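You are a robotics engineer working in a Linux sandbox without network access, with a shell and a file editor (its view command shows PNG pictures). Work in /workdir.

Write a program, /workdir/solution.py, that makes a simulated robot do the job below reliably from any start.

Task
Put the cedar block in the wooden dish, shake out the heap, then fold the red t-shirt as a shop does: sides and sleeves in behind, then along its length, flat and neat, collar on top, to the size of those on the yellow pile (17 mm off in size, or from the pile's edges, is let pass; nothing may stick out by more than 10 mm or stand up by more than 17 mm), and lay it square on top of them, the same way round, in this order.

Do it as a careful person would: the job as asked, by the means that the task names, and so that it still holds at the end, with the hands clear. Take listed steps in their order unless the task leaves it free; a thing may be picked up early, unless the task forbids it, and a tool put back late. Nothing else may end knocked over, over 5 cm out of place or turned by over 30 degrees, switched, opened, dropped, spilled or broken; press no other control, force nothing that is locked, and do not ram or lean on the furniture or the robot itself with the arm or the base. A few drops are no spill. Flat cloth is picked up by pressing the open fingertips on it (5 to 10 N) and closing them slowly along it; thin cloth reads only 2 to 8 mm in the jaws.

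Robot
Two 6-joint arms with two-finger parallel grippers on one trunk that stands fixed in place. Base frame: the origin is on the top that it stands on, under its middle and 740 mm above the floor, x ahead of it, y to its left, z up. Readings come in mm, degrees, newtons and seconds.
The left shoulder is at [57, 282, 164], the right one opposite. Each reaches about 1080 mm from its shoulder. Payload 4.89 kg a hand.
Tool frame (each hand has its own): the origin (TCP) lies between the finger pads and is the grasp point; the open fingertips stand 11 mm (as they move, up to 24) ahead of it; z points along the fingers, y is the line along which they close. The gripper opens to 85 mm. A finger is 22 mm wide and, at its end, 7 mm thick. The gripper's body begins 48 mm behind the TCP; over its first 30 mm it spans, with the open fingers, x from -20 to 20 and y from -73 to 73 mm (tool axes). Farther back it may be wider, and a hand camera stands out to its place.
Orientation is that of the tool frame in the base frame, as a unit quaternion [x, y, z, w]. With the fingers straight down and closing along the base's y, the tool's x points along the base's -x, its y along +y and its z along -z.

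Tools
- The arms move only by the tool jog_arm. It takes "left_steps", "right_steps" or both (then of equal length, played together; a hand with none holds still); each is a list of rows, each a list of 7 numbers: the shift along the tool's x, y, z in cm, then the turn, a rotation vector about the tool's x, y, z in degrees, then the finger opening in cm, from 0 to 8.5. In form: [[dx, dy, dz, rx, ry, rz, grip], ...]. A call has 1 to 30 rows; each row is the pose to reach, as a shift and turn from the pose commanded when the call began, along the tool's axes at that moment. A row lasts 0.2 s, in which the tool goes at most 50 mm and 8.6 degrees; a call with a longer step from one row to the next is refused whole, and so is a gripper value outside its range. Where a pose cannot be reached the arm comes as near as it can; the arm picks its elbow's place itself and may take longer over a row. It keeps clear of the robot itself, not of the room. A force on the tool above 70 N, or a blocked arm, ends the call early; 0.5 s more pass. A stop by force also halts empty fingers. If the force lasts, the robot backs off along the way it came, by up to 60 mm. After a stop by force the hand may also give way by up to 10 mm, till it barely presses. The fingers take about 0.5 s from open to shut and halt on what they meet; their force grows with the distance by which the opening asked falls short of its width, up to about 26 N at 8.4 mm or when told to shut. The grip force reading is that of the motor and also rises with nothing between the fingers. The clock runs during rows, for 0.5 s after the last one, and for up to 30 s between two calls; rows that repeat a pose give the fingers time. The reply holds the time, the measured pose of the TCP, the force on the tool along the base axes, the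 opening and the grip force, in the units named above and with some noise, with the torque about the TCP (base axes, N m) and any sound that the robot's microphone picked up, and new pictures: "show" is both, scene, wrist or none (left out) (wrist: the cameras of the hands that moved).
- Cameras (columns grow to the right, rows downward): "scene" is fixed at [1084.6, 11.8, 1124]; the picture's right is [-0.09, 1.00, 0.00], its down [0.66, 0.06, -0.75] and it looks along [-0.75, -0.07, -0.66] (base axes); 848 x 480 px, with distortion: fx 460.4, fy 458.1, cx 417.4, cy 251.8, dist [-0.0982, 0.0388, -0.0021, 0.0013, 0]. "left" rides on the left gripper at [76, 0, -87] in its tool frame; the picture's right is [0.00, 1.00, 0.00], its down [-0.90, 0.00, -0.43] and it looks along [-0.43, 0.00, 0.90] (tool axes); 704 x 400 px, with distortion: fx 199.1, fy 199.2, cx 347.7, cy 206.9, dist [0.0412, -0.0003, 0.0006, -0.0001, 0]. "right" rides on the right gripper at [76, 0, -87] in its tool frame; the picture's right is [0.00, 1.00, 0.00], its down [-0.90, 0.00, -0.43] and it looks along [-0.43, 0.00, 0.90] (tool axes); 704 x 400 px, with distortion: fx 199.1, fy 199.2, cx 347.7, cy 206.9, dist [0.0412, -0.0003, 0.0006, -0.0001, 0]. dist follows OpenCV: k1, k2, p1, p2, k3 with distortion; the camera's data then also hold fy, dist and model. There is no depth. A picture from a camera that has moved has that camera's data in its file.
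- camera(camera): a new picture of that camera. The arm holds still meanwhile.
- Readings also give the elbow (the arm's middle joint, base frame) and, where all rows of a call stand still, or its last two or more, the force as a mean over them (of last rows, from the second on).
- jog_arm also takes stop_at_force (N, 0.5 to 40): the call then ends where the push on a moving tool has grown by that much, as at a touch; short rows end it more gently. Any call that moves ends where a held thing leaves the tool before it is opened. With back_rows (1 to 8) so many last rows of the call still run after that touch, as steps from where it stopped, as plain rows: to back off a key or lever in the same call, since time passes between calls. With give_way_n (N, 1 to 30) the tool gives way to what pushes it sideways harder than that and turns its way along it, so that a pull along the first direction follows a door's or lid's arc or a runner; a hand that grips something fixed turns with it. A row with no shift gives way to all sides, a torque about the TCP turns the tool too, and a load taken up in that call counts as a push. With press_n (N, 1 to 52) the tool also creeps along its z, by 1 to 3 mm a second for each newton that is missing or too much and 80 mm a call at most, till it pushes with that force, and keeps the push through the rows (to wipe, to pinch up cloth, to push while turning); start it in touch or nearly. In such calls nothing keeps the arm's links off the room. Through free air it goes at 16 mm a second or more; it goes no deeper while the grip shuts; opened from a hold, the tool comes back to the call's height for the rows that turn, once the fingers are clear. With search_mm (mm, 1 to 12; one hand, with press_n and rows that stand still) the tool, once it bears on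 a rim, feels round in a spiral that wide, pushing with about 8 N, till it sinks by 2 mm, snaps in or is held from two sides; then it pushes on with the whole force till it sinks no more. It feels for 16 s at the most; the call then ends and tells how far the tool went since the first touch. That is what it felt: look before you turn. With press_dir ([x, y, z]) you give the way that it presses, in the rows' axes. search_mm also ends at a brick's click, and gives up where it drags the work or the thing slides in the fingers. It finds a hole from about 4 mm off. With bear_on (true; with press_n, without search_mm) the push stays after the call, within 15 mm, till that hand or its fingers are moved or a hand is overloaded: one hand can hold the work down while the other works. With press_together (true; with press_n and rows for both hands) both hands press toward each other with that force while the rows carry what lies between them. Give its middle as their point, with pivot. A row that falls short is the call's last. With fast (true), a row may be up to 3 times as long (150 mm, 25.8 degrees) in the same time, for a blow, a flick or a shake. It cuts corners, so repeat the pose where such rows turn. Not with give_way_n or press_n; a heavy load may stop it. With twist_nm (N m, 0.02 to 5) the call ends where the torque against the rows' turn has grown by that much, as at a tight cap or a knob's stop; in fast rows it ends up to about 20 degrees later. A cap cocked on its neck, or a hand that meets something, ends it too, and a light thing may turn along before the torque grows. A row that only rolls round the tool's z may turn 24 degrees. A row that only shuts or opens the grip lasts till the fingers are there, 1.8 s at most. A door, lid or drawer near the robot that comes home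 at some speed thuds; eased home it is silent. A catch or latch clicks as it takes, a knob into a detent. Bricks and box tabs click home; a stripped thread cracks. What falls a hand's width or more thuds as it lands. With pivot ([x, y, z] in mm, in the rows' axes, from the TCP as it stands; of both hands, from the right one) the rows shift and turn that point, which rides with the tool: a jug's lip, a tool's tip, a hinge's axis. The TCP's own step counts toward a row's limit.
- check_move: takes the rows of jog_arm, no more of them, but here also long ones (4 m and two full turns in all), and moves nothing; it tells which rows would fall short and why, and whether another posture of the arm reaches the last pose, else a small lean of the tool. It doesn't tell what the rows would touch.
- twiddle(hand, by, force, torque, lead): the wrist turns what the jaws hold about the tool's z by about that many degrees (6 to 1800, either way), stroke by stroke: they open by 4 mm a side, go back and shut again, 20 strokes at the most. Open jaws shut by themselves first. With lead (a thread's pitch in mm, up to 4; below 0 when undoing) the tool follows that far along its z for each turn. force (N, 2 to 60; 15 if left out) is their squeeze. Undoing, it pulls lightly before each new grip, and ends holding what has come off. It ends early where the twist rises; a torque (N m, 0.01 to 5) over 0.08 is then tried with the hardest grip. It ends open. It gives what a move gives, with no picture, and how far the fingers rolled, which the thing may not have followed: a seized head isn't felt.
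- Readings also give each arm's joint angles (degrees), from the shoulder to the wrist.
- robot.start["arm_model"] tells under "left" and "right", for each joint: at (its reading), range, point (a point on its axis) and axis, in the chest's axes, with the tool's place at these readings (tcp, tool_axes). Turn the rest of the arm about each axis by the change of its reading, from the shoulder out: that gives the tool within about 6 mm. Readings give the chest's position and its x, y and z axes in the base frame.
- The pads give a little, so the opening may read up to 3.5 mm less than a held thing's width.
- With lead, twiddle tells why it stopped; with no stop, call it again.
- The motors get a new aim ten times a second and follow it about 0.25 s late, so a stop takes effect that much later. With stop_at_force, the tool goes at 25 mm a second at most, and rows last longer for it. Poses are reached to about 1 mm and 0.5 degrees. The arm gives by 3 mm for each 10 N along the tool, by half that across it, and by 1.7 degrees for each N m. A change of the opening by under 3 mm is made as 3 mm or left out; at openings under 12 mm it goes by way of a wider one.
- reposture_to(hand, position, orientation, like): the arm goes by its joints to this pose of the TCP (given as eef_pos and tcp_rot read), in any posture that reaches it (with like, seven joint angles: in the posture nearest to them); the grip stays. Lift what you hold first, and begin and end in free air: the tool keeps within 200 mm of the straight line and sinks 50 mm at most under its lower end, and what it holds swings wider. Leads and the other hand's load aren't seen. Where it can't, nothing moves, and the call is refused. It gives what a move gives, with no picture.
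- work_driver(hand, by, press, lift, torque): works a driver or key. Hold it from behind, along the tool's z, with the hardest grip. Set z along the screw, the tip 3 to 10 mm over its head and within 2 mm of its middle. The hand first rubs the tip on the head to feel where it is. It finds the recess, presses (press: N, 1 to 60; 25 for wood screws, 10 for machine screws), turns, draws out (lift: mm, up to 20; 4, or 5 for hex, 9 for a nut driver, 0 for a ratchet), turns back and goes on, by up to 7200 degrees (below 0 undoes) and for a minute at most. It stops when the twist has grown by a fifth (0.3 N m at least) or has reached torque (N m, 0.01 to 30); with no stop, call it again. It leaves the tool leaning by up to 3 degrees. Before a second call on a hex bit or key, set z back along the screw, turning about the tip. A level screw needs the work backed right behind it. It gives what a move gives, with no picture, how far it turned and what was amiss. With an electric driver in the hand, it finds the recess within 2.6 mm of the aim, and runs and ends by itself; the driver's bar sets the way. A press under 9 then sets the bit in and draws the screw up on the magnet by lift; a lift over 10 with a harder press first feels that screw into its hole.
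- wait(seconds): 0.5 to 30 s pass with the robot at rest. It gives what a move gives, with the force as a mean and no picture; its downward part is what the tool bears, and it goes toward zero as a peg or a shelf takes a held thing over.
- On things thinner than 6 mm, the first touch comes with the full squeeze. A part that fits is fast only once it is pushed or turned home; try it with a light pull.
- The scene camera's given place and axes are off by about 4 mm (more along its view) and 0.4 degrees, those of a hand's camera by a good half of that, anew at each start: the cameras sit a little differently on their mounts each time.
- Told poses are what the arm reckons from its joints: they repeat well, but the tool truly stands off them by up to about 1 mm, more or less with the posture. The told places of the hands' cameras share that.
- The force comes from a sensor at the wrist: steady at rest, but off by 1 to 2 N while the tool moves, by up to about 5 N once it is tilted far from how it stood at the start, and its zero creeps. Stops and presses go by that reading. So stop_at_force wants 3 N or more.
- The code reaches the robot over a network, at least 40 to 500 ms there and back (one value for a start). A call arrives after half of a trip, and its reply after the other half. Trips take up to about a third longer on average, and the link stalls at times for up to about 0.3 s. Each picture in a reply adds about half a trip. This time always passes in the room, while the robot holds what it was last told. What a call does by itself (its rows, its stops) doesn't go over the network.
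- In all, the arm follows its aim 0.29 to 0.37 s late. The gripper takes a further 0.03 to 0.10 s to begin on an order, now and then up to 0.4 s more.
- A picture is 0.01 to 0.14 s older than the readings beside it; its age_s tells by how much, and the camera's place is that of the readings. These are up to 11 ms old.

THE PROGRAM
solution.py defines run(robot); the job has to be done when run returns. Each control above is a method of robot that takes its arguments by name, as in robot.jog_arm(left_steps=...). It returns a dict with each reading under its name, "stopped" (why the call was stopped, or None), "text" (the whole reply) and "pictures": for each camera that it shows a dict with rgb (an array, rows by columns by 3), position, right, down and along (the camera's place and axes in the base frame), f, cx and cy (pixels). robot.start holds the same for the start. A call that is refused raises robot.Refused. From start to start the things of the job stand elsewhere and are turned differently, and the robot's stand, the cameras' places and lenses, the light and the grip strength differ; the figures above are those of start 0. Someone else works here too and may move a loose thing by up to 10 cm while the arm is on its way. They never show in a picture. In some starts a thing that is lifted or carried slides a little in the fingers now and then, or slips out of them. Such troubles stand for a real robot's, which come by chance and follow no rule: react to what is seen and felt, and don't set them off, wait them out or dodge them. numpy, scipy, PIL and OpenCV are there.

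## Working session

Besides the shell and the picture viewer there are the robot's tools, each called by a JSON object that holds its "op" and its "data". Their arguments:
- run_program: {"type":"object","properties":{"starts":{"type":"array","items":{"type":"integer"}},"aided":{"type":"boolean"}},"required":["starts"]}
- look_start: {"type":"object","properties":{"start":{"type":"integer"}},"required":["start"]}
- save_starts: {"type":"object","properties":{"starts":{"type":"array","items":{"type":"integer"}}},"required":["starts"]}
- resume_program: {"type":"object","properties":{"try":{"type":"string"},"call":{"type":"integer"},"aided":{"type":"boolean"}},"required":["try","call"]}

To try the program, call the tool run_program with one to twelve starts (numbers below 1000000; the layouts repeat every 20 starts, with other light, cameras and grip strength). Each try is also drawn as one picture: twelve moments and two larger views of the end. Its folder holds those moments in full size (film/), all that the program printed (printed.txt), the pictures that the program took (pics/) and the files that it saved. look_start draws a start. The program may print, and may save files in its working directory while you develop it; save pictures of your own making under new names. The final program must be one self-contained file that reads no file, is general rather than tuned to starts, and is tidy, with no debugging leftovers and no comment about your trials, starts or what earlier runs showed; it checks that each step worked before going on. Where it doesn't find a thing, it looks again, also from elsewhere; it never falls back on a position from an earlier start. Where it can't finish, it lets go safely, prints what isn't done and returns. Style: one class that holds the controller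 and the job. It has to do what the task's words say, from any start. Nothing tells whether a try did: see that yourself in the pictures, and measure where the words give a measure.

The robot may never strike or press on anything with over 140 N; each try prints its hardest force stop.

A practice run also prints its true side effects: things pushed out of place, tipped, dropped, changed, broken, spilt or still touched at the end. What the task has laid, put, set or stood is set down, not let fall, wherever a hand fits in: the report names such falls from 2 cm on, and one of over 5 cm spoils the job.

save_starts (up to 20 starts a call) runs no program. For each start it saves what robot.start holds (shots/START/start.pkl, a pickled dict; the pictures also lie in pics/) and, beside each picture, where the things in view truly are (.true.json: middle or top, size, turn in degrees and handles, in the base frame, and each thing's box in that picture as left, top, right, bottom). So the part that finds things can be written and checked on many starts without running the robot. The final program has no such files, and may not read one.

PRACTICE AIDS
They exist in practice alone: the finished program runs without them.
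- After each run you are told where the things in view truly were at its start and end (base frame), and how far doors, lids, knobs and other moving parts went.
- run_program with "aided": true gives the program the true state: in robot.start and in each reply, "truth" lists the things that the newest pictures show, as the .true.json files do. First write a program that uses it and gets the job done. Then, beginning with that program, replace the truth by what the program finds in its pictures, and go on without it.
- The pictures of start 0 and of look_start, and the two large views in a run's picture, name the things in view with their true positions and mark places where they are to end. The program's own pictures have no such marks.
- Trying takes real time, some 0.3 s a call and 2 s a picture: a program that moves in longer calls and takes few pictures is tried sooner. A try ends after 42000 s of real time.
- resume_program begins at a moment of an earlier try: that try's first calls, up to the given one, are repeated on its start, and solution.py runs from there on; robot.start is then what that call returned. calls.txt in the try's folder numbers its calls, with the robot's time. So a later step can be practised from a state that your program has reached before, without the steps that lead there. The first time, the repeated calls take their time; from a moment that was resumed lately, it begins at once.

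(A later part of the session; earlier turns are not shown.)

```bash
cd /workdir && ls && ls runs | tail -40 && wc -l src/*.py dev/*.py dev/exp/*.py && cat src/a_head.py
```

```text
dev
pics
runs
shots
solution.py
src
start0
006_start2
006_start5
007_start5
008_start5
009_start5
010_start5
011_start5
012_start5
013_start0
013_start1
013_start10
013_start13
013_start14
013_start15
013_start18
013_start19
013_start3
013_start6
013_start7
013_start8
014_start10
014_start14
014_start16
014_start19
014_start2
014_start4
014_start6
014_start9
015_start0
015_start1
015_start10
015_start13
015_start14
015_start17
015_start19
015_start2
015_start4
015_start6
015_start8
015_start9
  241 src/a_head.py
  221 src/b_see.py
  455 src/c_job.py
  164 dev/base.py
    5 dev/build.py
   30 dev/cam.py
   19 dev/draw.py
   57 dev/dry.py
   27 dev/e1.py
   18 dev/kin.py
   13 dev/lay.py
    8 dev/lib.py
   14 dev/show.py
   73 dev/vis.py
   57 dev/wrap.py
    3 dev/exp/block.py
    4 dev/exp/unfold.py
 1409 total
"""Put the block in the dish, shake out the red t-shirt, fold it and lay it on the yellow pile.

Lengths are in mm and angles in degrees, in the base frame. A hand's pose is seven numbers:
the place of the fingertips (x, y, z), the yaw of the tool (the fingers close at right angles
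to it), the lean of the wrist away from the upright (along x and y) and the finger opening.
"""
from contextlib import suppress
from types import SimpleNamespace

import cv2
import numpy as np
from scipy import ndimage
from scipy.spatial.transform import Rotation

HANDS = ("left", "right")


def vec(*numbers):
    return np.array(numbers, float)


def heading(angle):
    angle = np.radians(angle)
    return np.stack([np.cos(angle), np.sin(angle)], -1)


def bearing(direction):
    return np.degrees(np.arctan2(direction[..., 1], direction[..., 0]))


def wrap(angle):
    return (angle + 180) % 360 - 180


def length(vector):
    return np.linalg.norm(vector, axis=-1)


def unit(vector):
    return vector / np.maximum(length(vector), 1e-9)[..., None]


def leftward(direction):
    return np.stack([-direction[..., 1], direction[..., 0]], -1)


def pose(place, height, yaw, opening=0.0, lean=(0.0, 0.0)):
    return vec(place[0], place[1], height, yaw, lean[0], lean[1], opening)


def changed(old, rise=0.0, shift=(0.0, 0.0), opening=None):
    return pose(old[:2] + shift, old[2] + rise, old[3], old[6] if opening is None else opening, old[4:6])


def along(corners, step):
    """Points spread evenly along a chain of corners."""
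    points = []
    for a, b in zip(corners, corners[1:]):
        count = max(1, round(length(b - a) / step))
        points += [a + (b - a) * (k + 0.5) / count for k in range(count)]
    return np.array(points)


# ---------------------------------------------------------------------------- the arms

SHOULDER = vec(60, -420, 164)
JOINT_RANGE = np.array([[-170, 170], [-95, 112], [2, 158], [-66, 273], [15, 165], [-175, 175]])
# Each link is a row of balls between two points of the arm: first, last, radius, count.
LINKS = {"foot": (0, 1, 72, 2), "shoulder": (1, 2, 78, 3), "upper arm": (2, 3, 56, 7),
         "elbow": (3, 4, 70, 3), "forearm": (4, 5, 45, 8), "wrist": (5, 6, 50, 3),
         "knuckle": (6, 7, 44, 3), "hand": (7, 8, 40, 5), "camera": (9, 9, 26, 1),
         "fingers": (10, 11, 26, 2)}
BALL_MIX = np.array([np.eye(12)[a] * (1 - f) + np.eye(12)[b] * f
                     for a, b, _, count in LINKS.values() for f in np.linspace(0, 1, count)])
BALL_LINK = np.array([k for k, link in enumerate(LINKS.values()) for _ in range(link[3])])
BALL_RADIUS = np.array([link[2] for link in LINKS.values()], float)[BALL_LINK]
LEANS = np.array([(x, y) for x in range(-56, 57, 8) for y in range(-56, 57, 8) if np.hypot(x, y) <= 57], float)
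HOVER = 22
HALF_WAY_DOWN = vec(0, 0, HOVER / 2, 0, 0, 0, 0)


def finger_reach(opening):
    """How far the fingertips stand ahead of the TCP."""
    return 24 - 57 * (1 - np.sqrt(1 - ((opening / 2 - 5) / 57) ** 2))


def tilting(lean):
    lean = np.radians(lean)
    return Rotation.from_rotvec(np.stack([-lean[..., 1], lean[..., 0], 0 * lean[..., 0]], -1)).as_matrix()


def tool_frames(poses):
    """TCP places and tool axes (as columns) of a list of poses."""
    upright = np.zeros((len(poses), 3, 3))
    upright[:, :2, 0] = -heading(poses[:, 3])
    upright[:, :2, 1] = heading(poses[:, 3] + 90)
    upright[:, 2, 2] = -1
    axes = tilting(poses[:, 4:6]) @ upright
    return poses[:, :3] - axes[..., 2] * finger_reach(poses[:, 6:]), axes


def arm_shape(hand, poses):
    """Balls that cover the arm in its elbow-up posture, and the room left to its joints' ends."""
    def dot(a, b):
        return (a * b).sum(1)

    tcp, axes = tool_frames(poses)
    side = -1 if hand == "left" else 1
    mirror, up = vec(1, side, 1), vec(0, 0, 1)
    tool_x, tool_z = axes[..., 0] * mirror, axes[..., 2] * mirror
    wrist = tcp * mirror - 242 * tool_z
    radius = np.maximum(length((wrist - SHOULDER)[:, :2]), 1)
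    pan = np.radians(bearing(wrist - SHOULDER)) - np.arcsin(np.minimum(134 / radius, 1))
    out = np.stack([np.cos(pan), np.sin(pan), 0 * pan], 1)
    inward = np.cross(up, out)
    knuckle = unit(np.cross(tool_z, inward))
    reach, rise = dot(wrist - 100 * knuckle - SHOULDER, out), (wrist - 100 * knuckle - SHOULDER)[:, 2]
    cosine = (reach ** 2 + rise ** 2 - 425 ** 2 - 392 ** 2) / (2 * 425 * 392)
    bend = np.arccos(np.clip(cosine, -1, 1))
    lift = np.arctan2(reach, rise) - np.arctan2(392 * np.sin(bend), 425 + 392 * np.cos(bend))
    joints = np.degrees(np.stack([
        pan, lift, bend, lift + bend + np.arctan2(knuckle[:, 2], dot(knuckle, out)),
        np.arccos(np.clip(dot(tool_z, inward), -1, 1)),
        np.arctan2(dot(np.cross(tool_x, knuckle), tool_z), -dot(tool_x, knuckle))], 1))
    joints[:, 5] += 360 * np.round((joints[:, 0] - side * poses[:, 3] - joints[:, 5]) / 360)
    room = 5 * np.minimum(joints - JOINT_RANGE[:, 0], JOINT_RANGE[:, 1] - joints).min(1)
    room = np.minimum.reduce([room, radius - 160, (0.96 - cosine) * 300])
    shoulder = SHOULDER + 0 * out
    elbow = shoulder + 425 * (np.sin(lift)[:, None] * out + np.cos(lift)[:, None] * up)
    chain = [shoulder - 100 * up, shoulder, shoulder + 138 * inward, elbow + 138 * inward, elbow,
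             shoulder + reach[:, None] * out + rise[:, None] * up, wrist - 100 * knuckle, wrist]
    on_tool = [(0, 0, -70), (76, 0, -87), (0, 42, -45), (0, -42, -45)]
    points = [p * mirror for p in chain] + [tcp + axes @ vec(*p) for p in on_tool]
    return (BALL_MIX @ np.stack(points, 1)).astype(np.float32), room


def ball_gap(balls, others, mine=slice(None), theirs=slice(None)):
    a, b = balls[..., mine, :], others[..., theirs, :]
    squares = (a * a).sum(-1)[..., None] + (b * b).sum(-1)[..., None, :] - 2 * a @ np.swapaxes(b, -1, -2)
    gaps = np.sqrt(np.maximum(squares, 0)) - (BALL_RADIUS[mine][:, None] + BALL_RADIUS[theirs]).astype(np.float32)
    return gaps.min((-1, -2))


def arm_room(hand, poses, table_edge):
    """The arm's balls and their least distance from its own body, the mast, the top and the room.

    The bench stands between a wall on the left and a pillar on the right.
    """
    balls, room = arm_shape(hand, poses)
    x, y, z = np.moveaxis(balls, -1, 0)
    behind = min(table_edge - 625, 0)
    wall = np.hypot(np.maximum(x - behind + 65, 0), np.maximum(477 - y, 0))
    pillar = np.hypot(np.maximum(x - behind - 70, 0), np.maximum(y + 532, 0))
    mast = np.minimum(np.hypot(x + 7 + 0.165 * z, y) - 24, length(balls - vec(15, -35, 125)) - 45)
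    moving = BALL_LINK >= 2
    gaps = [(np.minimum.reduce([wall, pillar, mast]) - BALL_RADIUS)[:, moving].min(1),
            (z - BALL_RADIUS)[:, moving & (BALL_LINK <= 6)].min(1) - 45,
            ball_gap(balls, balls, BALL_LINK >= 6, BALL_LINK <= 2) - 10, room]
    return balls, np.minimum.reduce(gaps)


def best_leans(hand, path, fixed, others, table_edge):
    """Lean the wrist along a path of poses, as little as keeps the arm clear of everything."""
    options = np.repeat(path[:, None], len(LEANS), 1)
    astray = length(LEANS - path[:, None, 4:6])
    options[..., 4:6] = LEANS
    balls, room = arm_room(hand, options.reshape(-1, 7), table_edge)
    balls = balls.reshape(len(path), len(LEANS), -1, 3)
    room = np.minimum(room.reshape(len(path), -1), ball_gap(balls, others[:, None]) - 8)
    cost = astray ** 2 / 10 + np.maximum(16 - room, 0) ** 2 * 4
    cost[fixed] = 1e4 * astray[fixed] ** 2
    change = length(LEANS[:, None] - LEANS)
    change = change ** 2 * np.where(change < 12, 0.3, 30)
    total, came_from = cost[0], []
    for row in cost[1:]:
        came_from.append((total + change).argmin(1))
        total = row + (total + change).min(1)
    picks = [total.argmin()]
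    for previous in came_from[::-1]:
        picks.append(previous[picks[-1]])
    leaned = path.copy()
    leaned[~fixed, 4:6] = ndimage.gaussian_filter1d(LEANS[picks[::-1]], 0.7, axis=0, mode="nearest")[~fixed]
    leaned[~fixed, 2] = np.maximum(leaned[:, 2], 3 + 15 * np.sin(np.radians(length(leaned[:, 4:6]))))[~fixed]
    return leaned


def pair_room(paths, table_edge):
    """The least clearance of the two arms, pose by pose."""
    (left, left_room), (right, right_room) = (arm_room(hand, paths[hand], table_edge) for hand in HANDS)
    return np.minimum.reduce([left_room, right_room, ball_gap(left, right) - 8])


def line_of(pair):
    """Bearing from the right hand's place to the left hand's; 90 is the natural one."""
    return wrap(bearing(pair[..., 0, :2] - pair[..., 1, :2]) - 90) + 90


def stance_options(places, height, yaws, pitches, opening):
    """For each place, the poses with any of its yaws and any lean about the fingers' line."""
    options = np.zeros((len(places), yaws.shape[1], len(pitches), 7))
    options[..., :2] = places[:, None, None]
    options[..., 2] = height + 9 * abs(np.sin(np.radians(pitches)))
    options[..., 3] = yaws[..., None]
    options[..., 4:6] = heading(yaws)[:, :, None] * pitches[:, None]
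    options[..., 6] = opening
    return options.reshape(len(places), -1, 7)


def cramp(room):
    return np.maximum(22 - room, 0) ** 2 / 8 + 1000 * (room < 4)


def best_stances(pairs, height, table_edge, twists=(0,), pitches=(0, 20, -20), opening=32):
    """For pairs of places: both hands' poses, closing across the line between them, and their cost."""
    options, balls, costs = [], [], []
    for index, hand in enumerate(HANDS):
        yaws = line_of(pairs)[:, None] + vec(*twists) - 180 * (hand == "left")
        options.append(stance_options(pairs[:, index], height, yaws, vec(*pitches), opening))
        shape, room = arm_room(hand, options[-1].reshape(-1, 7) + HALF_WAY_DOWN, table_edge)
        balls.append(shape.reshape(len(pairs), -1, len(BALL_RADIUS), 3))
        liking = (np.minimum(abs(vec(*twists)), 30)[:, None] / 10 + vec(*pitches) ** 2 / 40).ravel()
        costs.append(cramp(room).reshape(len(pairs), -1) + liking)
    total = costs[0][:, :, None] + costs[1][:, None] + cramp(ball_gap(balls[0][:, :, None], balls[1][:, None]) - 8)
    rows = np.arange(len(pairs))
    left, right = np.unravel_index(total.reshape(len(pairs), -1).argmin(1), total.shape[1:])
    return np.stack([options[0][rows, left], options[1][rows, right]], 1), total[rows, left, right]


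def spread(corners, counts):
    """Poses between corners, so many for each leg, with the first corner in front."""
    legs = [np.linspace(a, b, count + 1)[1:] for a, b, count in zip(corners, corners[1:], counts)]
    return np.vstack([corners[:1]] + legs)


def rows_needed(path, step, turn):
    tcp, axes = tool_frames(path)
    turns = Rotation.from_matrix(np.swapaxes(axes[:-1], 1, 2) @ axes[1:]).magnitude()
    need = np.maximum.reduce([length(np.diff(tcp, axis=0)) / step, np.degrees(turns) / turn,
                              abs(np.diff(path[:, 3])) / turn])
    return np.maximum(np.ceil(need - 1e-6), 1).astype(int)
```

```bash
cd /workdir && cat src/b_see.py
```

```text
# ---------------------------------------------------------------------------- the pictures

CELL = 2.0
CORNER = vec(-200, -780)
GRID = np.stack(np.meshgrid(np.arange(CORNER[0], 780, CELL), np.arange(CORNER[1], 560, CELL), indexing="ij"), -1)


def plan_view(picture, height):
    """A picture as seen from straight above on a level plane.

    Gives redness, yellowness and brightness, each relative to the bare top, and where it saw.
    """
    rays = np.dstack([GRID, np.full(GRID.shape[:2], float(height))]) - picture["position"]
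    depth = np.maximum(rays @ picture["along"], 1e-3)
    x, y = rays @ picture["right"] / depth, rays @ picture["down"] / depth
    k1, k2, p1, p2, k3 = picture["dist"]
    r2 = np.minimum(x * x + y * y, 6)
    gain = 1 + k1 * r2 + k2 * r2 ** 2 + k3 * r2 ** 3
    column = picture["cx"] + picture["f"] * (x * gain + 2 * p1 * x * y + p2 * (r2 + 2 * x * x))
    row = picture["cy"] + picture["fy"] * (y * gain + p1 * (r2 + 2 * y * y) + 2 * p2 * x * y)
    rgb = np.asarray(picture["rgb"])
    seen = (r2 < 6) & (column > 2) & (column < rgb.shape[1] - 3) & (row > 3) & (row < 0.75 * rgb.shape[0])
    column, row = (np.where(seen, a, -9).astype(np.float32) for a in (column, row))
    image = cv2.remap(rgb, column, row, cv2.INTER_LINEAR).astype(np.float32)
    logs = np.log(image + 6)
    colour = np.dstack([logs[..., 0] - logs[..., 1], logs[..., 1] - logs[..., 2], logs.mean(-1)])
    wood = colour[seen & (GRID[..., 0] < 650) & (abs(GRID[..., 1] + 100) < 550)]
    wood = wood[wood[:, 2] > np.percentile(wood[:, 2], 90) - 0.45]
    colour -= np.median(wood, 0)
    fingers = (row > 0.54 * rgb.shape[0]) & (colour[..., 2] < -1.0) & (colour[..., 0] < 0.1)
    return colour, seen & ~fingers


def cells(points):
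    return (np.asarray(points, float) - CORNER) / CELL


def sample(field, points):
    return ndimage.map_coordinates(field.astype(np.float32, copy=False), np.moveaxis(cells(points), -1, 0),
                                   order=1, mode="nearest")


def painted(outline):
    image = np.zeros(GRID.shape[:2], np.uint8)
    cv2.fillPoly(image, [np.round(cells(outline)[:, ::-1] * 8).astype(np.int32)], 1, shift=3)
    return image > 0


def depth_in(mask):
    """Distance from the mask's border: positive inside, negative outside."""
    inside, outside = (cv2.distanceTransform(m.astype(np.uint8), cv2.DIST_L2, 5) for m in (mask, ~mask))
    return np.where(mask, inside - 0.5, 0.5 - np.minimum(outside, 999)) * CELL


def patches(mask, least_area):
    """The connected parts of a mask with their holes filled, largest first."""
    mask = cv2.morphologyEx(mask.astype(np.uint8), cv2.MORPH_OPEN, np.ones((3, 3), np.uint8))
    count, labels, stats, _ = cv2.connectedComponentsWithStats(mask, connectivity=4)
    order = sorted(range(1, count), key=lambda k: -stats[k, cv2.CC_STAT_AREA])
    return [painted(border(labels == k)) for k in order if stats[k, cv2.CC_STAT_AREA] * CELL ** 2 >= least_area]


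def border(mask):
    """The mask's outline, running anticlockwise."""
    contours = cv2.findContours(mask.astype(np.uint8), cv2.RETR_EXTERNAL, cv2.CHAIN_APPROX_NONE)[0]
    points = CORNER + max(contours, key=len)[:, 0, ::-1] * CELL
    return points if cv2.contourArea(points.astype(np.float32), True) > 0 else points[::-1]


def tips(mask):
    """The places where the mask's outline turns outward sharply."""
    outline = ndimage.gaussian_filter1d(border(mask), 2, axis=0, mode="wrap")
    turn = wrap(bearing(np.roll(outline, -13, 0) - outline) - bearing(outline - np.roll(outline, 13, 0)))
    return outline[(turn > 30) & (turn == ndimage.maximum_filter1d(turn, 25, mode="wrap"))]


def inside(depth, place, margin):
    """The point nearest to a place that lies so far inside the mask."""
    points = GRID[depth >= min(margin, depth.max())]
    return points[length(points - place).argmin()]


def is_red(colour):
    return (colour[..., 0] > 0.30) & (colour[..., 1] < 0.05 + 0.25 * colour[..., 0])


def is_yellow(colour):
    return colour @ vec(-2, 1, 0.15) > 0.19


def rectangle(mask):
    """The box round a mask: its middle, the bearing of its long side and its size."""
    middle, (a, b), angle = cv2.minAreaRect(border(mask).astype(np.float32))
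    return SimpleNamespace(middle=vec(*middle), angle=angle if a > b else angle + 90, mask=mask,
                           size=vec(max(a, b), min(a, b)) + CELL)


def in_box(box, points):
    """Points as seen from a box: along its length and across it."""
    return (points - box.middle) @ np.stack([heading(box.angle), heading(box.angle + 90)], 1)


def best_box(mask, seen, size, slack):
    """The well-filled box of about the given size that lies wholly in view, if there is one."""
    boxes = [rectangle(patch) for patch in patches(mask & seen, 0.4 * size.prod())]
    boxes = [box for box in boxes if (abs(box.size - size) < slack).all() and in_view(box.mask, seen)
             and box.mask.sum() * CELL ** 2 > 0.75 * box.size.prod()]
    return min(boxes, key=lambda box: length(box.size - size), default=None)


def in_view(mask, seen):
    return (ndimage.binary_dilation(mask, iterations=3) & ~mask & ~seen).sum() < 40


def front_edge(first, second):
    """The top ends where two views from different places no longer agree on its plane."""
    band = (GRID[0, :, 1] > -400) & (GRID[0, :, 1] < -20)
    grains, both = [], True
    for picture in (first, second):
        colour, seen = plan_view(picture, 0)
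        grain = ndimage.gaussian_filter(colour[..., 2], (1, 3)) - ndimage.gaussian_filter(colour[..., 2], (4, 12))
        grains.append(grain[:, band])
        both = both & ndimage.binary_erosion(seen, iterations=6)[:, band]
    a, b = (g * both - (g * both).mean(1, keepdims=True) for g in grains)
    agreement = 2 * (a * b).sum(1) / ((a * a + b * b).sum(1) + 1e-9)
    usable = (GRID[:, 0, 0] > 330) & (both.mean(1) > 0.4)
    return GRID[np.argmax(np.cumsum((agreement - 0.6) * usable)), 0, 0]


# ---------------------------------------------------------------------------- the shirt's pattern

# Half of the flat shirt, as (up from the hem, out from the middle).
HEM, ARMPIT, CUFF_LOW, CUFF_TIP, SHOULDER_SEAM = vec(0, 148), vec(256, 148), vec(248, 184), vec(318, 241), vec(390, 136)
NECKLINE = np.array([(405, 94), (416, 64), (434, 51), (425, 0)], float)
MOTIF = vec(290, 0)
FLIP = vec(1, -1)


def both_halves(points):
    return np.vstack([points, points[::-1] * FLIP])


SHIRT = both_halves(np.vstack([HEM, ARMPIT, CUFF_LOW, CUFF_TIP, SHOULDER_SEAM, NECKLINE]))
TRUNK = both_halves(np.vstack([HEM, ARMPIT, SHOULDER_SEAM, NECKLINE]))
TOP_EDGE = both_halves(along(np.vstack([SHOULDER_SEAM, NECKLINE]), 10))
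HEM_EDGE = both_halves(along(np.vstack([vec(0, 0), HEM, vec(235, 148)]), 10))
TRUNK_EDGE = np.vstack([TOP_EDGE, HEM_EDGE])
FOLDED = both_halves(np.vstack([vec(205, 0), vec(205, 94), NECKLINE]))


def warp_terms(points):
    u, v = (points[..., 0] - 215) / 200, points[..., 1] / 200
    return np.stack([u, v, u * v, u * u, v * v], -1)


def placed(fit, points):
    """Where points of the pattern lie, for a fit (x, y, heading in radians, ten terms of warp)."""
    points = np.asarray(points, float)
    local = points - vec(215, 0) + warp_terms(points) @ fit[3:].reshape(2, 5).T
    up = heading(np.degrees(fit[2]))
    return fit[:2] + local[..., :1] * up + local[..., 1:] * leftward(up)


def fit_edge(depth, edge, fit, give=1.0):
    """Slide, turn and slightly warp a part of the pattern's outline onto the border of a mask."""
    terms, fit = warp_terms(edge), fit.copy()
    for reach, stiffness in ((30, 120), (20, 40), (20, 20), (12, 8), (12, 4), (8, 2.4), (8, 1.6), (6, 1.2), (6, 1.2)):
        points = placed(fit, edge)
        miss = sample(depth, points)
        normal = np.stack([sample(depth, points + d) - sample(depth, points - d) for d in 3 * np.eye(2)], -1) / 6
        up = heading(np.degrees(fit[2]))
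        jacobian = np.column_stack([normal, (normal * leftward(points - fit[:2])).sum(1) / 200,
                                    terms * (normal @ up)[:, None], terms * (normal @ leftward(up))[:, None]])
        weight = 1 / (1 + (miss / reach) ** 2)
        hold = np.r_[np.full(3, 0.01), np.full(10, stiffness / give)]
        step = np.linalg.solve(jacobian.T @ (jacobian * weight[:, None]) + np.diag(hold),
                               -jacobian.T @ (weight * miss) - hold * np.r_[0, 0, 0, fit[3:]])
        step[2] /= 200
        fit += step
    return fit


def match(depth, points, slack=8):
    return np.exp(-(sample(depth, points) / slack) ** 2).mean(-1)


def rigid(place, angle):
    return np.r_[place, np.radians(angle), np.zeros(10)]




def seeds(depth, outline, edge, anchor, count=5):
    """Unwarped fits that put one point of the pattern on the outline and best match an edge."""
    angles = np.arange(0, 360, 6)
    up = heading(angles)[:, None]
    points = np.vstack([edge[::2], vec(215, 0)]) - anchor
    points = outline[:, None, None] + points[:, :1] * up + points[:, 1:] * leftward(up)
    score = match(depth, points[:, :, :-1], 14) * (sample(depth, points[:, :, -1]) > -40)
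    score *= score == ndimage.maximum_filter(score, 7, mode="wrap")
    best = zip(*np.unravel_index(np.argsort(-score, None)[:count], score.shape))
    return [rigid(points[i, k, -1], angles[k]) for i, k in best]


def read_shirt(colour, mask):
    """Fit the pattern to the cloth, and tell how well its top and its hem match and which face is up."""
    depth, outline = depth_in(mask), border(mask)[::5]
    starts = [fit for edge, anchor in ((HEM_EDGE, vec(0, 0)), (TRUNK_EDGE, vec(0, 0)), (TRUNK_EDGE, NECKLINE[-1]))
              for fit in seeds(depth, outline, edge, anchor)]
    motif = (colour[..., 1] - colour[..., 0] > 0.1) & (depth > 6)
    readings = []
    for start in starts:
        fit = fit_edge(depth, TRUNK_EDGE, start)
        whole = painted(placed(fit, along(np.vstack([SHIRT, SHIRT[0]]), 25)))
        shirt = SimpleNamespace(mask=mask, depth=depth, fit=fit, face_up=motif.sum() * CELL ** 2 > 500,
                                top=match(depth, placed(fit, TOP_EDGE)), hem=match(depth, placed(fit, HEM_EDGE)),
                                overlap=(whole & mask).sum() / (whole | mask).sum(), warp=length(fit[3:]))
        astray = length(GRID[motif].mean(0) - placed(fit, MOTIF)) if shirt.face_up else 0
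        shirt.score = shirt.top / 2 + shirt.hem + shirt.overlap - shirt.warp / 200 - min(max(astray - 30, 0) / 150, 0.5)
        readings.append(shirt)
    return max(readings, key=lambda shirt: shirt.score)
```

```bash
cd /workdir && cat src/c_job.py
```

```text
# ---------------------------------------------------------------------------- the job

PARKED = {"left": pose((520, 420), 280, 0, 85), "right": pose((470, -300), 280, 0, 85)}
ASIDE = {"left": pose((520, 570), 280, 0, 85), "right": pose((480, -520), 280, 0, 85)}
PILE_SIZE, PILE_TOP = vec(229, 189), 42
DISH_SIZE, DISH_FLOOR = vec(160, 110), 6
BLOCK_SIZE, BLOCK_HEIGHT = vec(65, 35), 18
ROPE = np.array([(0, 40), (200, 120), (440, 60), (440, -60), (200, -120), (0, -40)], float)


def other(hand):
    return HANDS[hand == "left"]


class ShirtFolder:
    def __init__(self, robot):
        self.robot = robot
        self.reply = robot.start
        self.at = {hand: self.measured(hand) for hand in HANDS}
        self.edge = 650.0
        self.pile = self.dish = None
        self.holding = ()
        self.ends = []
        self.luck = np.random.default_rng(0)

    # ------------------------------------------------------------------------ moving

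    def measured(self, hand):
        axes = Rotation.from_quat(self.reply[hand + "_tcp_rot"]).as_matrix()
        lean = -unit(axes[:2, 2]) * np.degrees(np.arccos(np.clip(-axes[2, 2], -1, 1)))
        joints = self.reply[hand + "_joint angles"]
        rough = (joints[0] - joints[6]) * (1 if hand == "right" else -1)
        yaw = rough + wrap(bearing(-(tilting(lean).T @ axes)[:2, 0]) - rough)
        opening = min(self.opening(hand), 85) * (self.opening(hand) > 12)
        return np.r_[self.reply[hand + "_eef_pos"] + axes[:, 2] * finger_reach(opening), yaw, lean, opening]

    def opening(self, hand):
        return self.reply[hand + "_opening"]

    def plan(self, goals, step=45, exact=""):
        """Rows through each hand's list of poses, and the least clearance on the way.

        The wrists lean as they need to, except where exact says: at the "end" or in "all" rows.
        """
        count = max(len(poses) for poses in goals.values())
        corners = {hand: np.array(([self.at[hand]] + list(goals.get(hand, [self.at[hand]] * count)))) for hand in HANDS}
        counts = np.maximum(*(rows_needed(corners[hand], step, 7.5) for hand in HANDS))
        paths = {hand: spread(corners[hand], counts) for hand in HANDS}
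        for hand in goals:
            paths[hand][1:, 6] = np.repeat(corners[hand][1:, 6], counts)
        fixed = np.zeros(counts.sum() + 1, bool)
        fixed[[0, -1]] = True, exact == "end"
        for hand in goals:
            if exact != "all" and pair_room(paths, self.edge)[~fixed].min(initial=99) < 12:
                others = arm_shape(other(hand), paths[other(hand)])[0]
                paths[hand] = best_leans(hand, paths[hand], fixed, others, self.edge)
        counts = np.maximum(*(rows_needed(paths[hand], max(step + 1, 47), 8) for hand in HANDS))
        paths = {hand: spread(paths[hand], counts) for hand in HANDS}
        room = pair_room(paths, self.edge)
        return {hand: paths[hand][1:] for hand in goals}, room.min() - min(room[0], 0)

    def play(self, paths, room, **options):
        """Send planned rows to the arms. Tells whether they ended at a touch that was asked for."""
        if room < -6:
            raise RuntimeError("the arms have no room for a move")
        count = max(len(path) for path in paths.values())
        most = 30 if max(np.ptp(path[:, 3]) for path in paths.values()) < 140 else 18
        for rows in np.array_split(np.arange(count), -(-count // most)):
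            steps = {}
            for hand, path in paths.items():
                tcp, axes = tool_frames(path[rows])
                back = Rotation.from_quat(self.reply[hand + "_tcp_rot"]).inv()
                shifts = back.apply(tcp - self.reply[hand + "_eef_pos"])
                turns = (back * Rotation.from_matrix(axes)).as_rotvec(degrees=True)
                steps[hand + "_steps"] = np.column_stack([shifts / 10, turns, path[rows, 6] / 10]).tolist()
            self.reply = self.robot.jog_arm(**steps, **options)
            short = False
            for hand, path in paths.items():
                self.at[hand] = path[rows[-1]]
                behind = length(tool_frames(path[rows[-1:]])[0][0] - self.reply[hand + "_eef_pos"]) > 15
                if self.reply["stopped"] or behind:
                    self.at[hand] = self.measured(hand)
                    self.at[hand][6] *= hand not in self.holding
                    short = True
            if self.reply["stopped"] and "stop_at_force" in options:
                return True
            if short:
                raise RuntimeError(self.reply["stopped"] or "an arm fell short of its pose")
        return False

    def move(self, goals, step=45, exact="", **options):
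        return self.play(*self.plan(goals, step, exact), **options)

    def travel(self, goals, exact=""):
        """Rise, cross over and come down to a pose for each hand, the hands taking turns if they must."""
        up = {hand: changed(self.at[hand], max(125 - self.at[hand][2], 0)) for hand in goals}
        over = {hand: changed(goal, max(125 - goal[2], 0)) for hand, goal in goals.items()}
        parked = {hand: changed(PARKED[hand], opening=goal[6]) for hand, goal in goals.items()}
        detours = [[]] + [[{**up, hand: over[hand]}] for hand in goals if len(goals) > 1] + [[parked]]
        detours += [[{**up, hand: parked[hand]}, {**over, hand: parked[hand]}] for hand in goals if len(goals) > 1]
        plans = []
        for detour in detours:
            stops = [self.at, up] + detour + [over, goals]
            stops = [b for a, b in zip(stops, stops[1:]) if any(abs(a[hand] - b[hand]).max() > 0.1 for hand in goals)]
            if not stops:
                return
            plans.append(self.plan({hand: [stop[hand] for stop in stops] for hand in goals}, exact=exact))
            if plans[-1][1] > 0:
                break
        self.play(*max(plans, key=lambda plan: plan[1]))

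    # ------------------------------------------------------------------------ looking

    def picture(self, hand):
        return self.robot.camera(camera=hand)["pictures"][hand]

    def look(self, hand, place, height):
        """A picture from so high above a place, with the other hand out of the way."""
        view = pose(place + vec(60, 0), height, 0, 85, (8, 0))
        clear = ASIDE if (place[1] > 0) == (hand == "right") and abs(place[1]) > 40 else PARKED
        with suppress(RuntimeError):
            self.travel({hand: view, other(hand): clear[other(hand)]})
        return self.picture(hand)

    def search(self, name, find, hand, place, height):
        """Look for a thing from above a place, then from other places."""
        for shift in ((0, 0, 0), (-70, 70, 40), (-70, -90, 40), (50, 0, 70)):
            found = find(self.look(hand, place + shift[:2], height + shift[2]))
            if found is not None:
                return found
        raise RuntimeError(f"the {name} is not to be seen")

    def on_table(self, picture, height):
        colour, seen = plan_view(picture, height)
        return colour, seen, GRID[..., 0] < self.edge + 25

    def find_pile(self, picture):
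        colour, seen, table = self.on_table(picture, PILE_TOP - 8)
        pile = best_box(is_yellow(colour) & table, seen, PILE_SIZE, 35)
        if pile is not None:
            ahead, aside = np.moveaxis(in_box(pile, GRID), -1, 0)
            near, far = (colour[..., 2][(abs(ahead - end) < 22) & (abs(aside) < 45)].std() for end in (72, -72))
            pile.angle += 180 * (far > near)
        return pile

    def find_dish(self, picture):
        colour, seen, table = self.on_table(picture, 20)
        return best_box((colour @ vec(-2, 1, 0.5) < -0.33) & table, seen, DISH_SIZE, 22)

    def find_block(self, picture):
        """The block, and the height of what it stands on: the pile, the dish or the top."""
        for support, floor in ((self.pile, PILE_TOP), (self.dish, DISH_FLOOR), (None, 0)):
            colour, seen, table = self.on_table(picture, floor + BLOCK_HEIGHT - 3)
            block = best_box((colour[..., 0] > 0.33) & table, seen, BLOCK_SIZE, 21)
            if block is not None and (support is None or (abs(in_box(support, block.middle)) < support.size / 2).all()):
                block.floor = floor
                return block
        return None

    def find_cloth(self, picture):
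        colour, seen, table = self.on_table(picture, 3)
        found = patches(ndimage.binary_closing(is_red(colour) & seen & table, iterations=2), 9000)
        if not found:
            return None
        cloth = read_shirt(colour, found[0])
        cloth.middle, cloth.whole = GRID[cloth.mask].mean(0), in_view(cloth.mask, seen)
        return cloth

    def see_shirt(self):
        cloth = self.search("shirt", self.find_cloth, "right", vec(self.edge - 270, -120), 470)
        if not cloth.whole:
            place = np.clip(cloth.middle + (30, 0), (170, -300), (520, 30))
            cloth = self.search("shirt", self.find_cloth, "right", place, 480)
        return cloth

    def survey(self):
        self.travel({"left": pose((500, 250), 420, 0, 85, (8, 0)), "right": pose((430, -300), 470, 0, 85, (6, 0))})
        first, from_left = self.picture("right"), self.picture("left")
        self.travel({"right": pose((540, -160), 470, 0, 85, (6, 0))})
        self.edge = front_edge(first, self.picture("right"))
        self.dish = self.find_dish(first) or self.search("dish", self.find_dish, "right", vec(self.edge - 170, -460), 350)
        self.pile = self.find_pile(from_left) or self.search("pile", self.find_pile, "left", vec(self.edge - 170, 230), 380)

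    # ------------------------------------------------------------------------ the block

    def one_hand_stance(self, hand, places, height, yaws, opening):
        """For each place, the hand's best pose there while the other is aside, and its cost."""
        pitches = vec(0, 12, -12, 24, -24, 34, -34)
        options = stance_options(places, height, np.tile(yaws, (len(places), 1)), pitches, opening)
        balls, room = arm_room(hand, options.reshape(-1, 7) + HALF_WAY_DOWN, self.edge)
        room = np.minimum(room, ball_gap(balls, arm_shape(other(hand), ASIDE[other(hand)][None])[0]) - 8)
        cost = cramp(room).reshape(len(places), -1) + length(options[..., 4:6]) ** 2 / 40 + abs(options[..., 3]) / 90
        return options[np.arange(len(places)), cost.argmin(1)], cost.min(1)

    def grip_on(self, box, height, opening):
        yaws = wrap(2 * box.angle) / 2 + vec(0, 180, -180)
        return self.one_hand_stance("right", box.middle[None], height, yaws, opening)[0][0]

    def move_block(self):
        block = self.search("block", self.find_block, "right", self.pile.middle, 260)
        for _ in range(3):
            grip = self.grip_on(block, block.floor + 5, 60)
            self.travel({"left": ASIDE["left"], "right": changed(grip, 60)}, "end")
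            before, block = block, self.find_block(self.picture("right")) or block
            if length(block.middle - before.middle) < 15:
                break
        grip = self.grip_on(block, block.floor + 5, 60)
        self.travel({"right": changed(grip, 30)}, "end")
        self.move({"right": [grip]}, 12, "all", stop_at_force=8)
        self.move({"right": [changed(self.at["right"], opening=0)]}, exact="all")
        self.holding = ("right",)
        self.check_grip("block", 12)
        for _ in range(4):
            down = self.grip_on(self.dish, DISH_FLOOR, 0)
            self.travel({"right": changed(down, 120, 85 * heading(down[3]))})
            self.check_grip("block", 12)
            before, self.dish = self.dish, self.find_dish(self.picture("right")) or self.dish
            if length(self.dish.middle - before.middle) > 20:
                continue
            down = self.grip_on(self.dish, DISH_FLOOR, 0)
            self.move({"right": [changed(down, 70), changed(down, 30)]}, 30, "end")
            self.move({"right": [changed(down, -2)]}, 4, "all", stop_at_force=4)
            if self.at["right"][2] < DISH_FLOOR + 14:
                break
        self.release(self.opening("right") + 14)

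    # ------------------------------------------------------------------------ holding cloth

    def check_grip(self, name="cloth", least=1.0):
        for hand in self.holding:
            if self.opening(hand) < least:
                raise RuntimeError(f"the {name} is not in the {hand} hand")

    def release(self, opening=20, away=(0, 0)):
        hands, self.holding = self.holding, ()
        self.move({hand: [changed(self.at[hand], opening=opening)] * 2 + [changed(self.at[hand], 50, away, opening)]
                   for hand in hands}, 30)

    def pinch(self, stance):
        """Press the open fingertips on the cloth and close them along it."""
        self.travel({**{hand: ASIDE[hand] for hand in HANDS}, **{h: changed(p, HOVER) for h, p in stance.items()}}, "end")
        steps = ((12, None), (6, None), (2, None), (0, None), (0, None), (0, 23), (0, 13), (0, 0), (0, 0))
        self.move({hand: [changed(goal, rise, opening=opening) for rise, opening in steps]
                   for hand, goal in stance.items()}, exact="all")
        self.holding = tuple(stance)
        self.check_grip()

    def hold(self):
        """The held edge: its middle (x, y, z), the bearing of the line between the hands, and its width."""
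        pair = np.array([self.at[hand][:3] for hand in self.holding])
        if len(pair) == 1:
            return np.r_[pair[0], 90, 0]
        return np.r_[pair.mean(0), line_of(pair), length(pair[0, :2] - pair[1, :2])]

    def carried(self, stops):
        """The hands' poses that take the held edge through stops, given as hold() gives them."""
        now = self.hold()
        stops = np.vstack([now, stops])
        if len(self.holding) == 1:
            stops[:, 3:] = now[3:]
        stops = spread(stops, np.maximum(np.ceil(abs(np.diff(stops[:, 3])) / 18), 1).astype(int))[1:]
        return {hand: [pose(stop[:2] + (0.5 if hand == "left" else -0.5) * stop[4] * heading(stop[3]), stop[2],
                            self.at[hand][3] + stop[3] - now[3]) for stop in stops] for hand in self.holding}

    def carry(self, stops, step=45, **options):
        self.move(self.carried(stops), step, **options)
        self.check_grip()

    def hang(self, height):
        """Lift the cloth clear over the middle of the top, pull it taut between two hands and shake it."""
        start = self.hold()
        aside = {("left",): -10, ("right",): -130}.get(self.holding, -100)
        hanging = vec(min(self.edge - 130, 450), aside, height, 90, start[4])
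        self.carry([start + (0, 0, 70, 0, 0), (start + hanging) / 2 + (0, 0, 90, 0, 0), hanging])
        if len(self.holding) == 2:
            self.carry([np.r_[hanging[:4], 520]], 16, stop_at_force=4)
            hanging = self.hold() - (0, 0, 0, 0, 12)
        jerks = [(0, 0, 50), (0, 0, -35), (0, 0, -35), (40, 0, 50), (-30, 0, -35), (-30, 0, -35), (30, 0, 40)]
        self.carry([hanging] + [hanging + (*jerk, 0, 0) for jerk in jerks] + [hanging] * 4, 140, fast=True)

    def plan_lay(self, cloth, later, width, side=1):
        """Where to end a lay (best first), so that the cloth lies free and can be reached later.

        The cloth's outline and the later pairs of places (each a list of choices) are given as
        (out from the held edge, along it toward the left hand).
        """
        taken = self.pile.mask | self.dish.mask | (GRID[..., 0] < 10)
        for foot, radius in (((-7, 0), 70), ((60, 420), 90), ((60, -420), 90)):
            taken = taken | (length(GRID - foot) < radius)
        free = depth_in(~taken)
        deep = cloth[:, 0].max()
        points = np.vstack([along(np.vstack([cloth, cloth[0]]), 35), along(np.array([(0, 0), (deep, 0)]), 70)])
        ends = np.array([(0, width / 2), (0, -width / 2)])
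        tasks = [([ends + (share * (deep + 130), 0)], share * deep + 7) for share in (0, 1, 0.5, 0.2)]
        tasks += [(choices, 0) for choices in later]

        def laid(lays, local):
            line = heading(lays[:, None, 2])
            return lays[:, None, :2] - side * leftward(line) * local[:, :1] + line * local[:, 1:]

        def best(lays):
            cost = np.zeros(len(lays))
            for drag, weight, overhang in ((0, 1, 1), (70, 0.2, 0.03)):
                where = laid(lays, points + (drag, 0))
                cost += weight * (np.maximum(30 - sample(free, where), 0) ** 2).sum(1) / 100
                cost += overhang * (np.maximum(where[..., 0] - self.edge + 25, 0) ** 2).sum(1) / 100
            cost += (length(laid(lays, points).mean(1) - (self.edge - 280, -140)) / 100) ** 2
            for count, (choices, height) in enumerate(tasks):
                keep = np.argsort(cost)[:900 // (count + 1)]
                lays, cost = lays[keep], cost[keep]
                pitches = (0, 24, -24) if height < 20 else (0, 22, -22, 44, -44)
                cost += np.min([best_stances(laid(lays, np.array(pair, float)), height, self.edge, (0,), pitches)[1]
                                for pair in choices], 0)
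            return lays[np.argsort(cost)]

        def lattice(*axes):
            return np.stack(np.meshgrid(*axes), -1).reshape(-1, 3).astype(float)

        rough = best(lattice(np.arange(60, 620, 45), np.arange(-400, 200, 45), np.arange(-30, 211, 15)))
        fine = best(rough[0] + lattice(np.arange(-24, 25, 12), np.arange(-24, 25, 12), (-7, 0, 7)))
        return np.vstack([fine[:2], rough[:12]])

    def lay(self, cloth, later=(), side=1):
        """Lower the hanging cloth while drawing it over the top, and let go."""
        width = self.hold()[4]
        deep = cloth[:, 0].max()
        for x, y, line in self.plan_lay(cloth, later, max(width, 130), side):
            out = -side * leftward(heading(line))
            stops = [np.r_[(x, y) + out * far, height, line, width]
                     for far, height in ((deep + 130, deep + 25), (22, 20), (0, 7))]
            if self.plan(self.carried(stops))[1] > 2:
                break
        self.carry([stops[0]] * 3, 35)
        self.carry(stops[1:], 35)
        self.ends = [self.at[hand][:2] for hand in self.holding]
        self.release(away=-8 * out)

    # ------------------------------------------------------------------------ shaking out

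    def draw_out(self, shirt):
        """Pick the heap up by one of its tips, shake it and draw it out over the top."""
        corners = tips(shirt.mask)
        places = np.array([inside(shirt.depth, corner, 12) for corner in corners])
        liking = length(corners - (self.edge - 250, -140)) / 15 - length(corners - shirt.middle) / 10
        choices = []
        for hand, yaws in (("left", np.arange(-120, 31, 30)), ("right", np.arange(-30, 121, 30))):
            stances, cost = self.one_hand_stance(hand, places, 0.5, yaws, 44)
            cost += liking + self.luck.normal(0, 1, len(cost))
            choices.append((cost.min(), hand, stances[cost.argmin()]))
        _, hand, stance = min(choices, key=lambda choice: choice[0])
        self.pinch({hand: stance})
        self.hang(490)
        self.lay(ROPE, [[[(0, 0), (420, 0)], [(420, 0), (0, 0)]]])

    def stance_for(self, pair, twists=(0, 30, -30)):
        stances, cost = best_stances(np.array([pair], float), 0.5, self.edge, twists, (0, 12, -12, 24, -24))
        return dict(zip(HANDS, stances[0])), cost[0]

    def open_up(self, shirt):
        """Take cloth that shows no known edge by an end that was held last and the tip farthest from there."""
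        corners = tips(shirt.mask)
        ends = [corners[length(corners - end).argmin()] for end in self.ends]
        if len(ends) == 1:
            far = corners[length(corners - ends[0]).argmax()]
        else:
            far = corners[abs((corners - ends[0]) @ leftward(unit(ends[1] - ends[0]))).argmax()]
        choices = []
        for end in ends:
            pair = [inside(shirt.depth, place, 12) for place in (end, far)]
            bias = self.luck.uniform(0, 10) + max(220 - length(end - far), 0)
            choices += [(stance, cost + bias) for stance, cost in map(self.stance_for, (pair, pair[::-1]))]
        stance, cost = min(choices, key=lambda choice: choice[1])
        if cost > 900:
            return self.draw_out(shirt)
        self.pinch(stance)
        self.hang(470)
        half = self.hold()[4] / 2
        deep = np.clip(560 - half, 330, 430)
        self.lay(np.array([(0, half + 20), (deep, 150), (deep, -150), (0, -half - 20)]))

    def relay(self, shirt, by_top):
        """Take the shirt by its shoulders or its hem and lay it anew.

        It ends face up with the collar toward the robot, or face down with the hem toward it.
        Where that would cross the arms, it is laid sideways so that the hands can change places.
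        """
        held = vec(384, 118) if by_top else vec(14, 134)
        pair = [inside(shirt.depth, place, 13) for place in placed(shirt.fit, [held, held * FLIP])]
        pair = pair[::-1] if shirt.face_up else pair
        (stance, cost), (crossed, crossed_cost) = self.stance_for(pair), self.stance_for(pair[::-1])
        right_way = cost < 900 or cost < crossed_cost
        if min(cost, crossed_cost) > 900:
            return self.draw_out(shirt)
        self.pinch(stance if right_way else crossed)
        self.hang(440)
        cloth = (SHIRT - (held[0], 0)) * (-1 if by_top else 1, 1)
        shoulders = np.array([(0, 118), (0, -118)]) + (0 if by_top else 370, 0)
        if not right_way:
            later = [[shoulders[::-1]]]
        elif by_top:
            later = [[[(0, v), (372, v)], [(372, v), (0, v)]] for v in (85, -85)] + [[[(180, 70), (180, -70)]]]
        else:
            later = [[shoulders]]
        self.lay(cloth, later)
        return right_way and by_top

    def shake_out(self):
        ready = False
        for _ in range(9):
            try:
                shirt = self.see_shirt()
                if ready and shirt.face_up and min(shirt.top, shirt.hem) > 0.8:
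                    return shirt
                ready = False
                if shirt.top > 0.7 and shirt.overlap > 0.78:
                    ready = self.relay(shirt, True)
                elif shirt.hem > 0.68:
                    self.relay(shirt, False)
                elif self.ends:
                    self.open_up(shirt)
                else:
                    self.draw_out(shirt)
            except RuntimeError as trouble:
                self.recover(trouble)
        raise RuntimeError("the shirt does not come to lie flat")

    def recover(self, trouble):
        """Set down whatever is still in the hands after a step went wrong."""
        print("setback:", trouble)
        empty = [hand for hand in self.holding if self.opening(hand) < 1]
        self.holding = tuple(hand for hand in self.holding if hand not in empty)
        if self.holding and self.hold()[2] > 60:
            if empty:
                self.travel({hand: ASIDE[hand] for hand in empty})
            self.hang(490)
            self.lay(ROPE)
        elif self.holding or empty:
            self.holding += tuple(empty)
            self.release()

    def clear_pile(self):
        for _ in range(5):
            try:
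                self.move_block()
            except RuntimeError as trouble:
                print("setback:", trouble)
                if self.holding:
                    self.release(60)
            self.dish = self.search("dish", self.find_dish, "right", self.dish.middle, 240)
            block = self.find_block(self.picture("right"))
            if block is not None and block.floor == DISH_FLOOR:
                return
        raise RuntimeError("the block is not in the dish")
```

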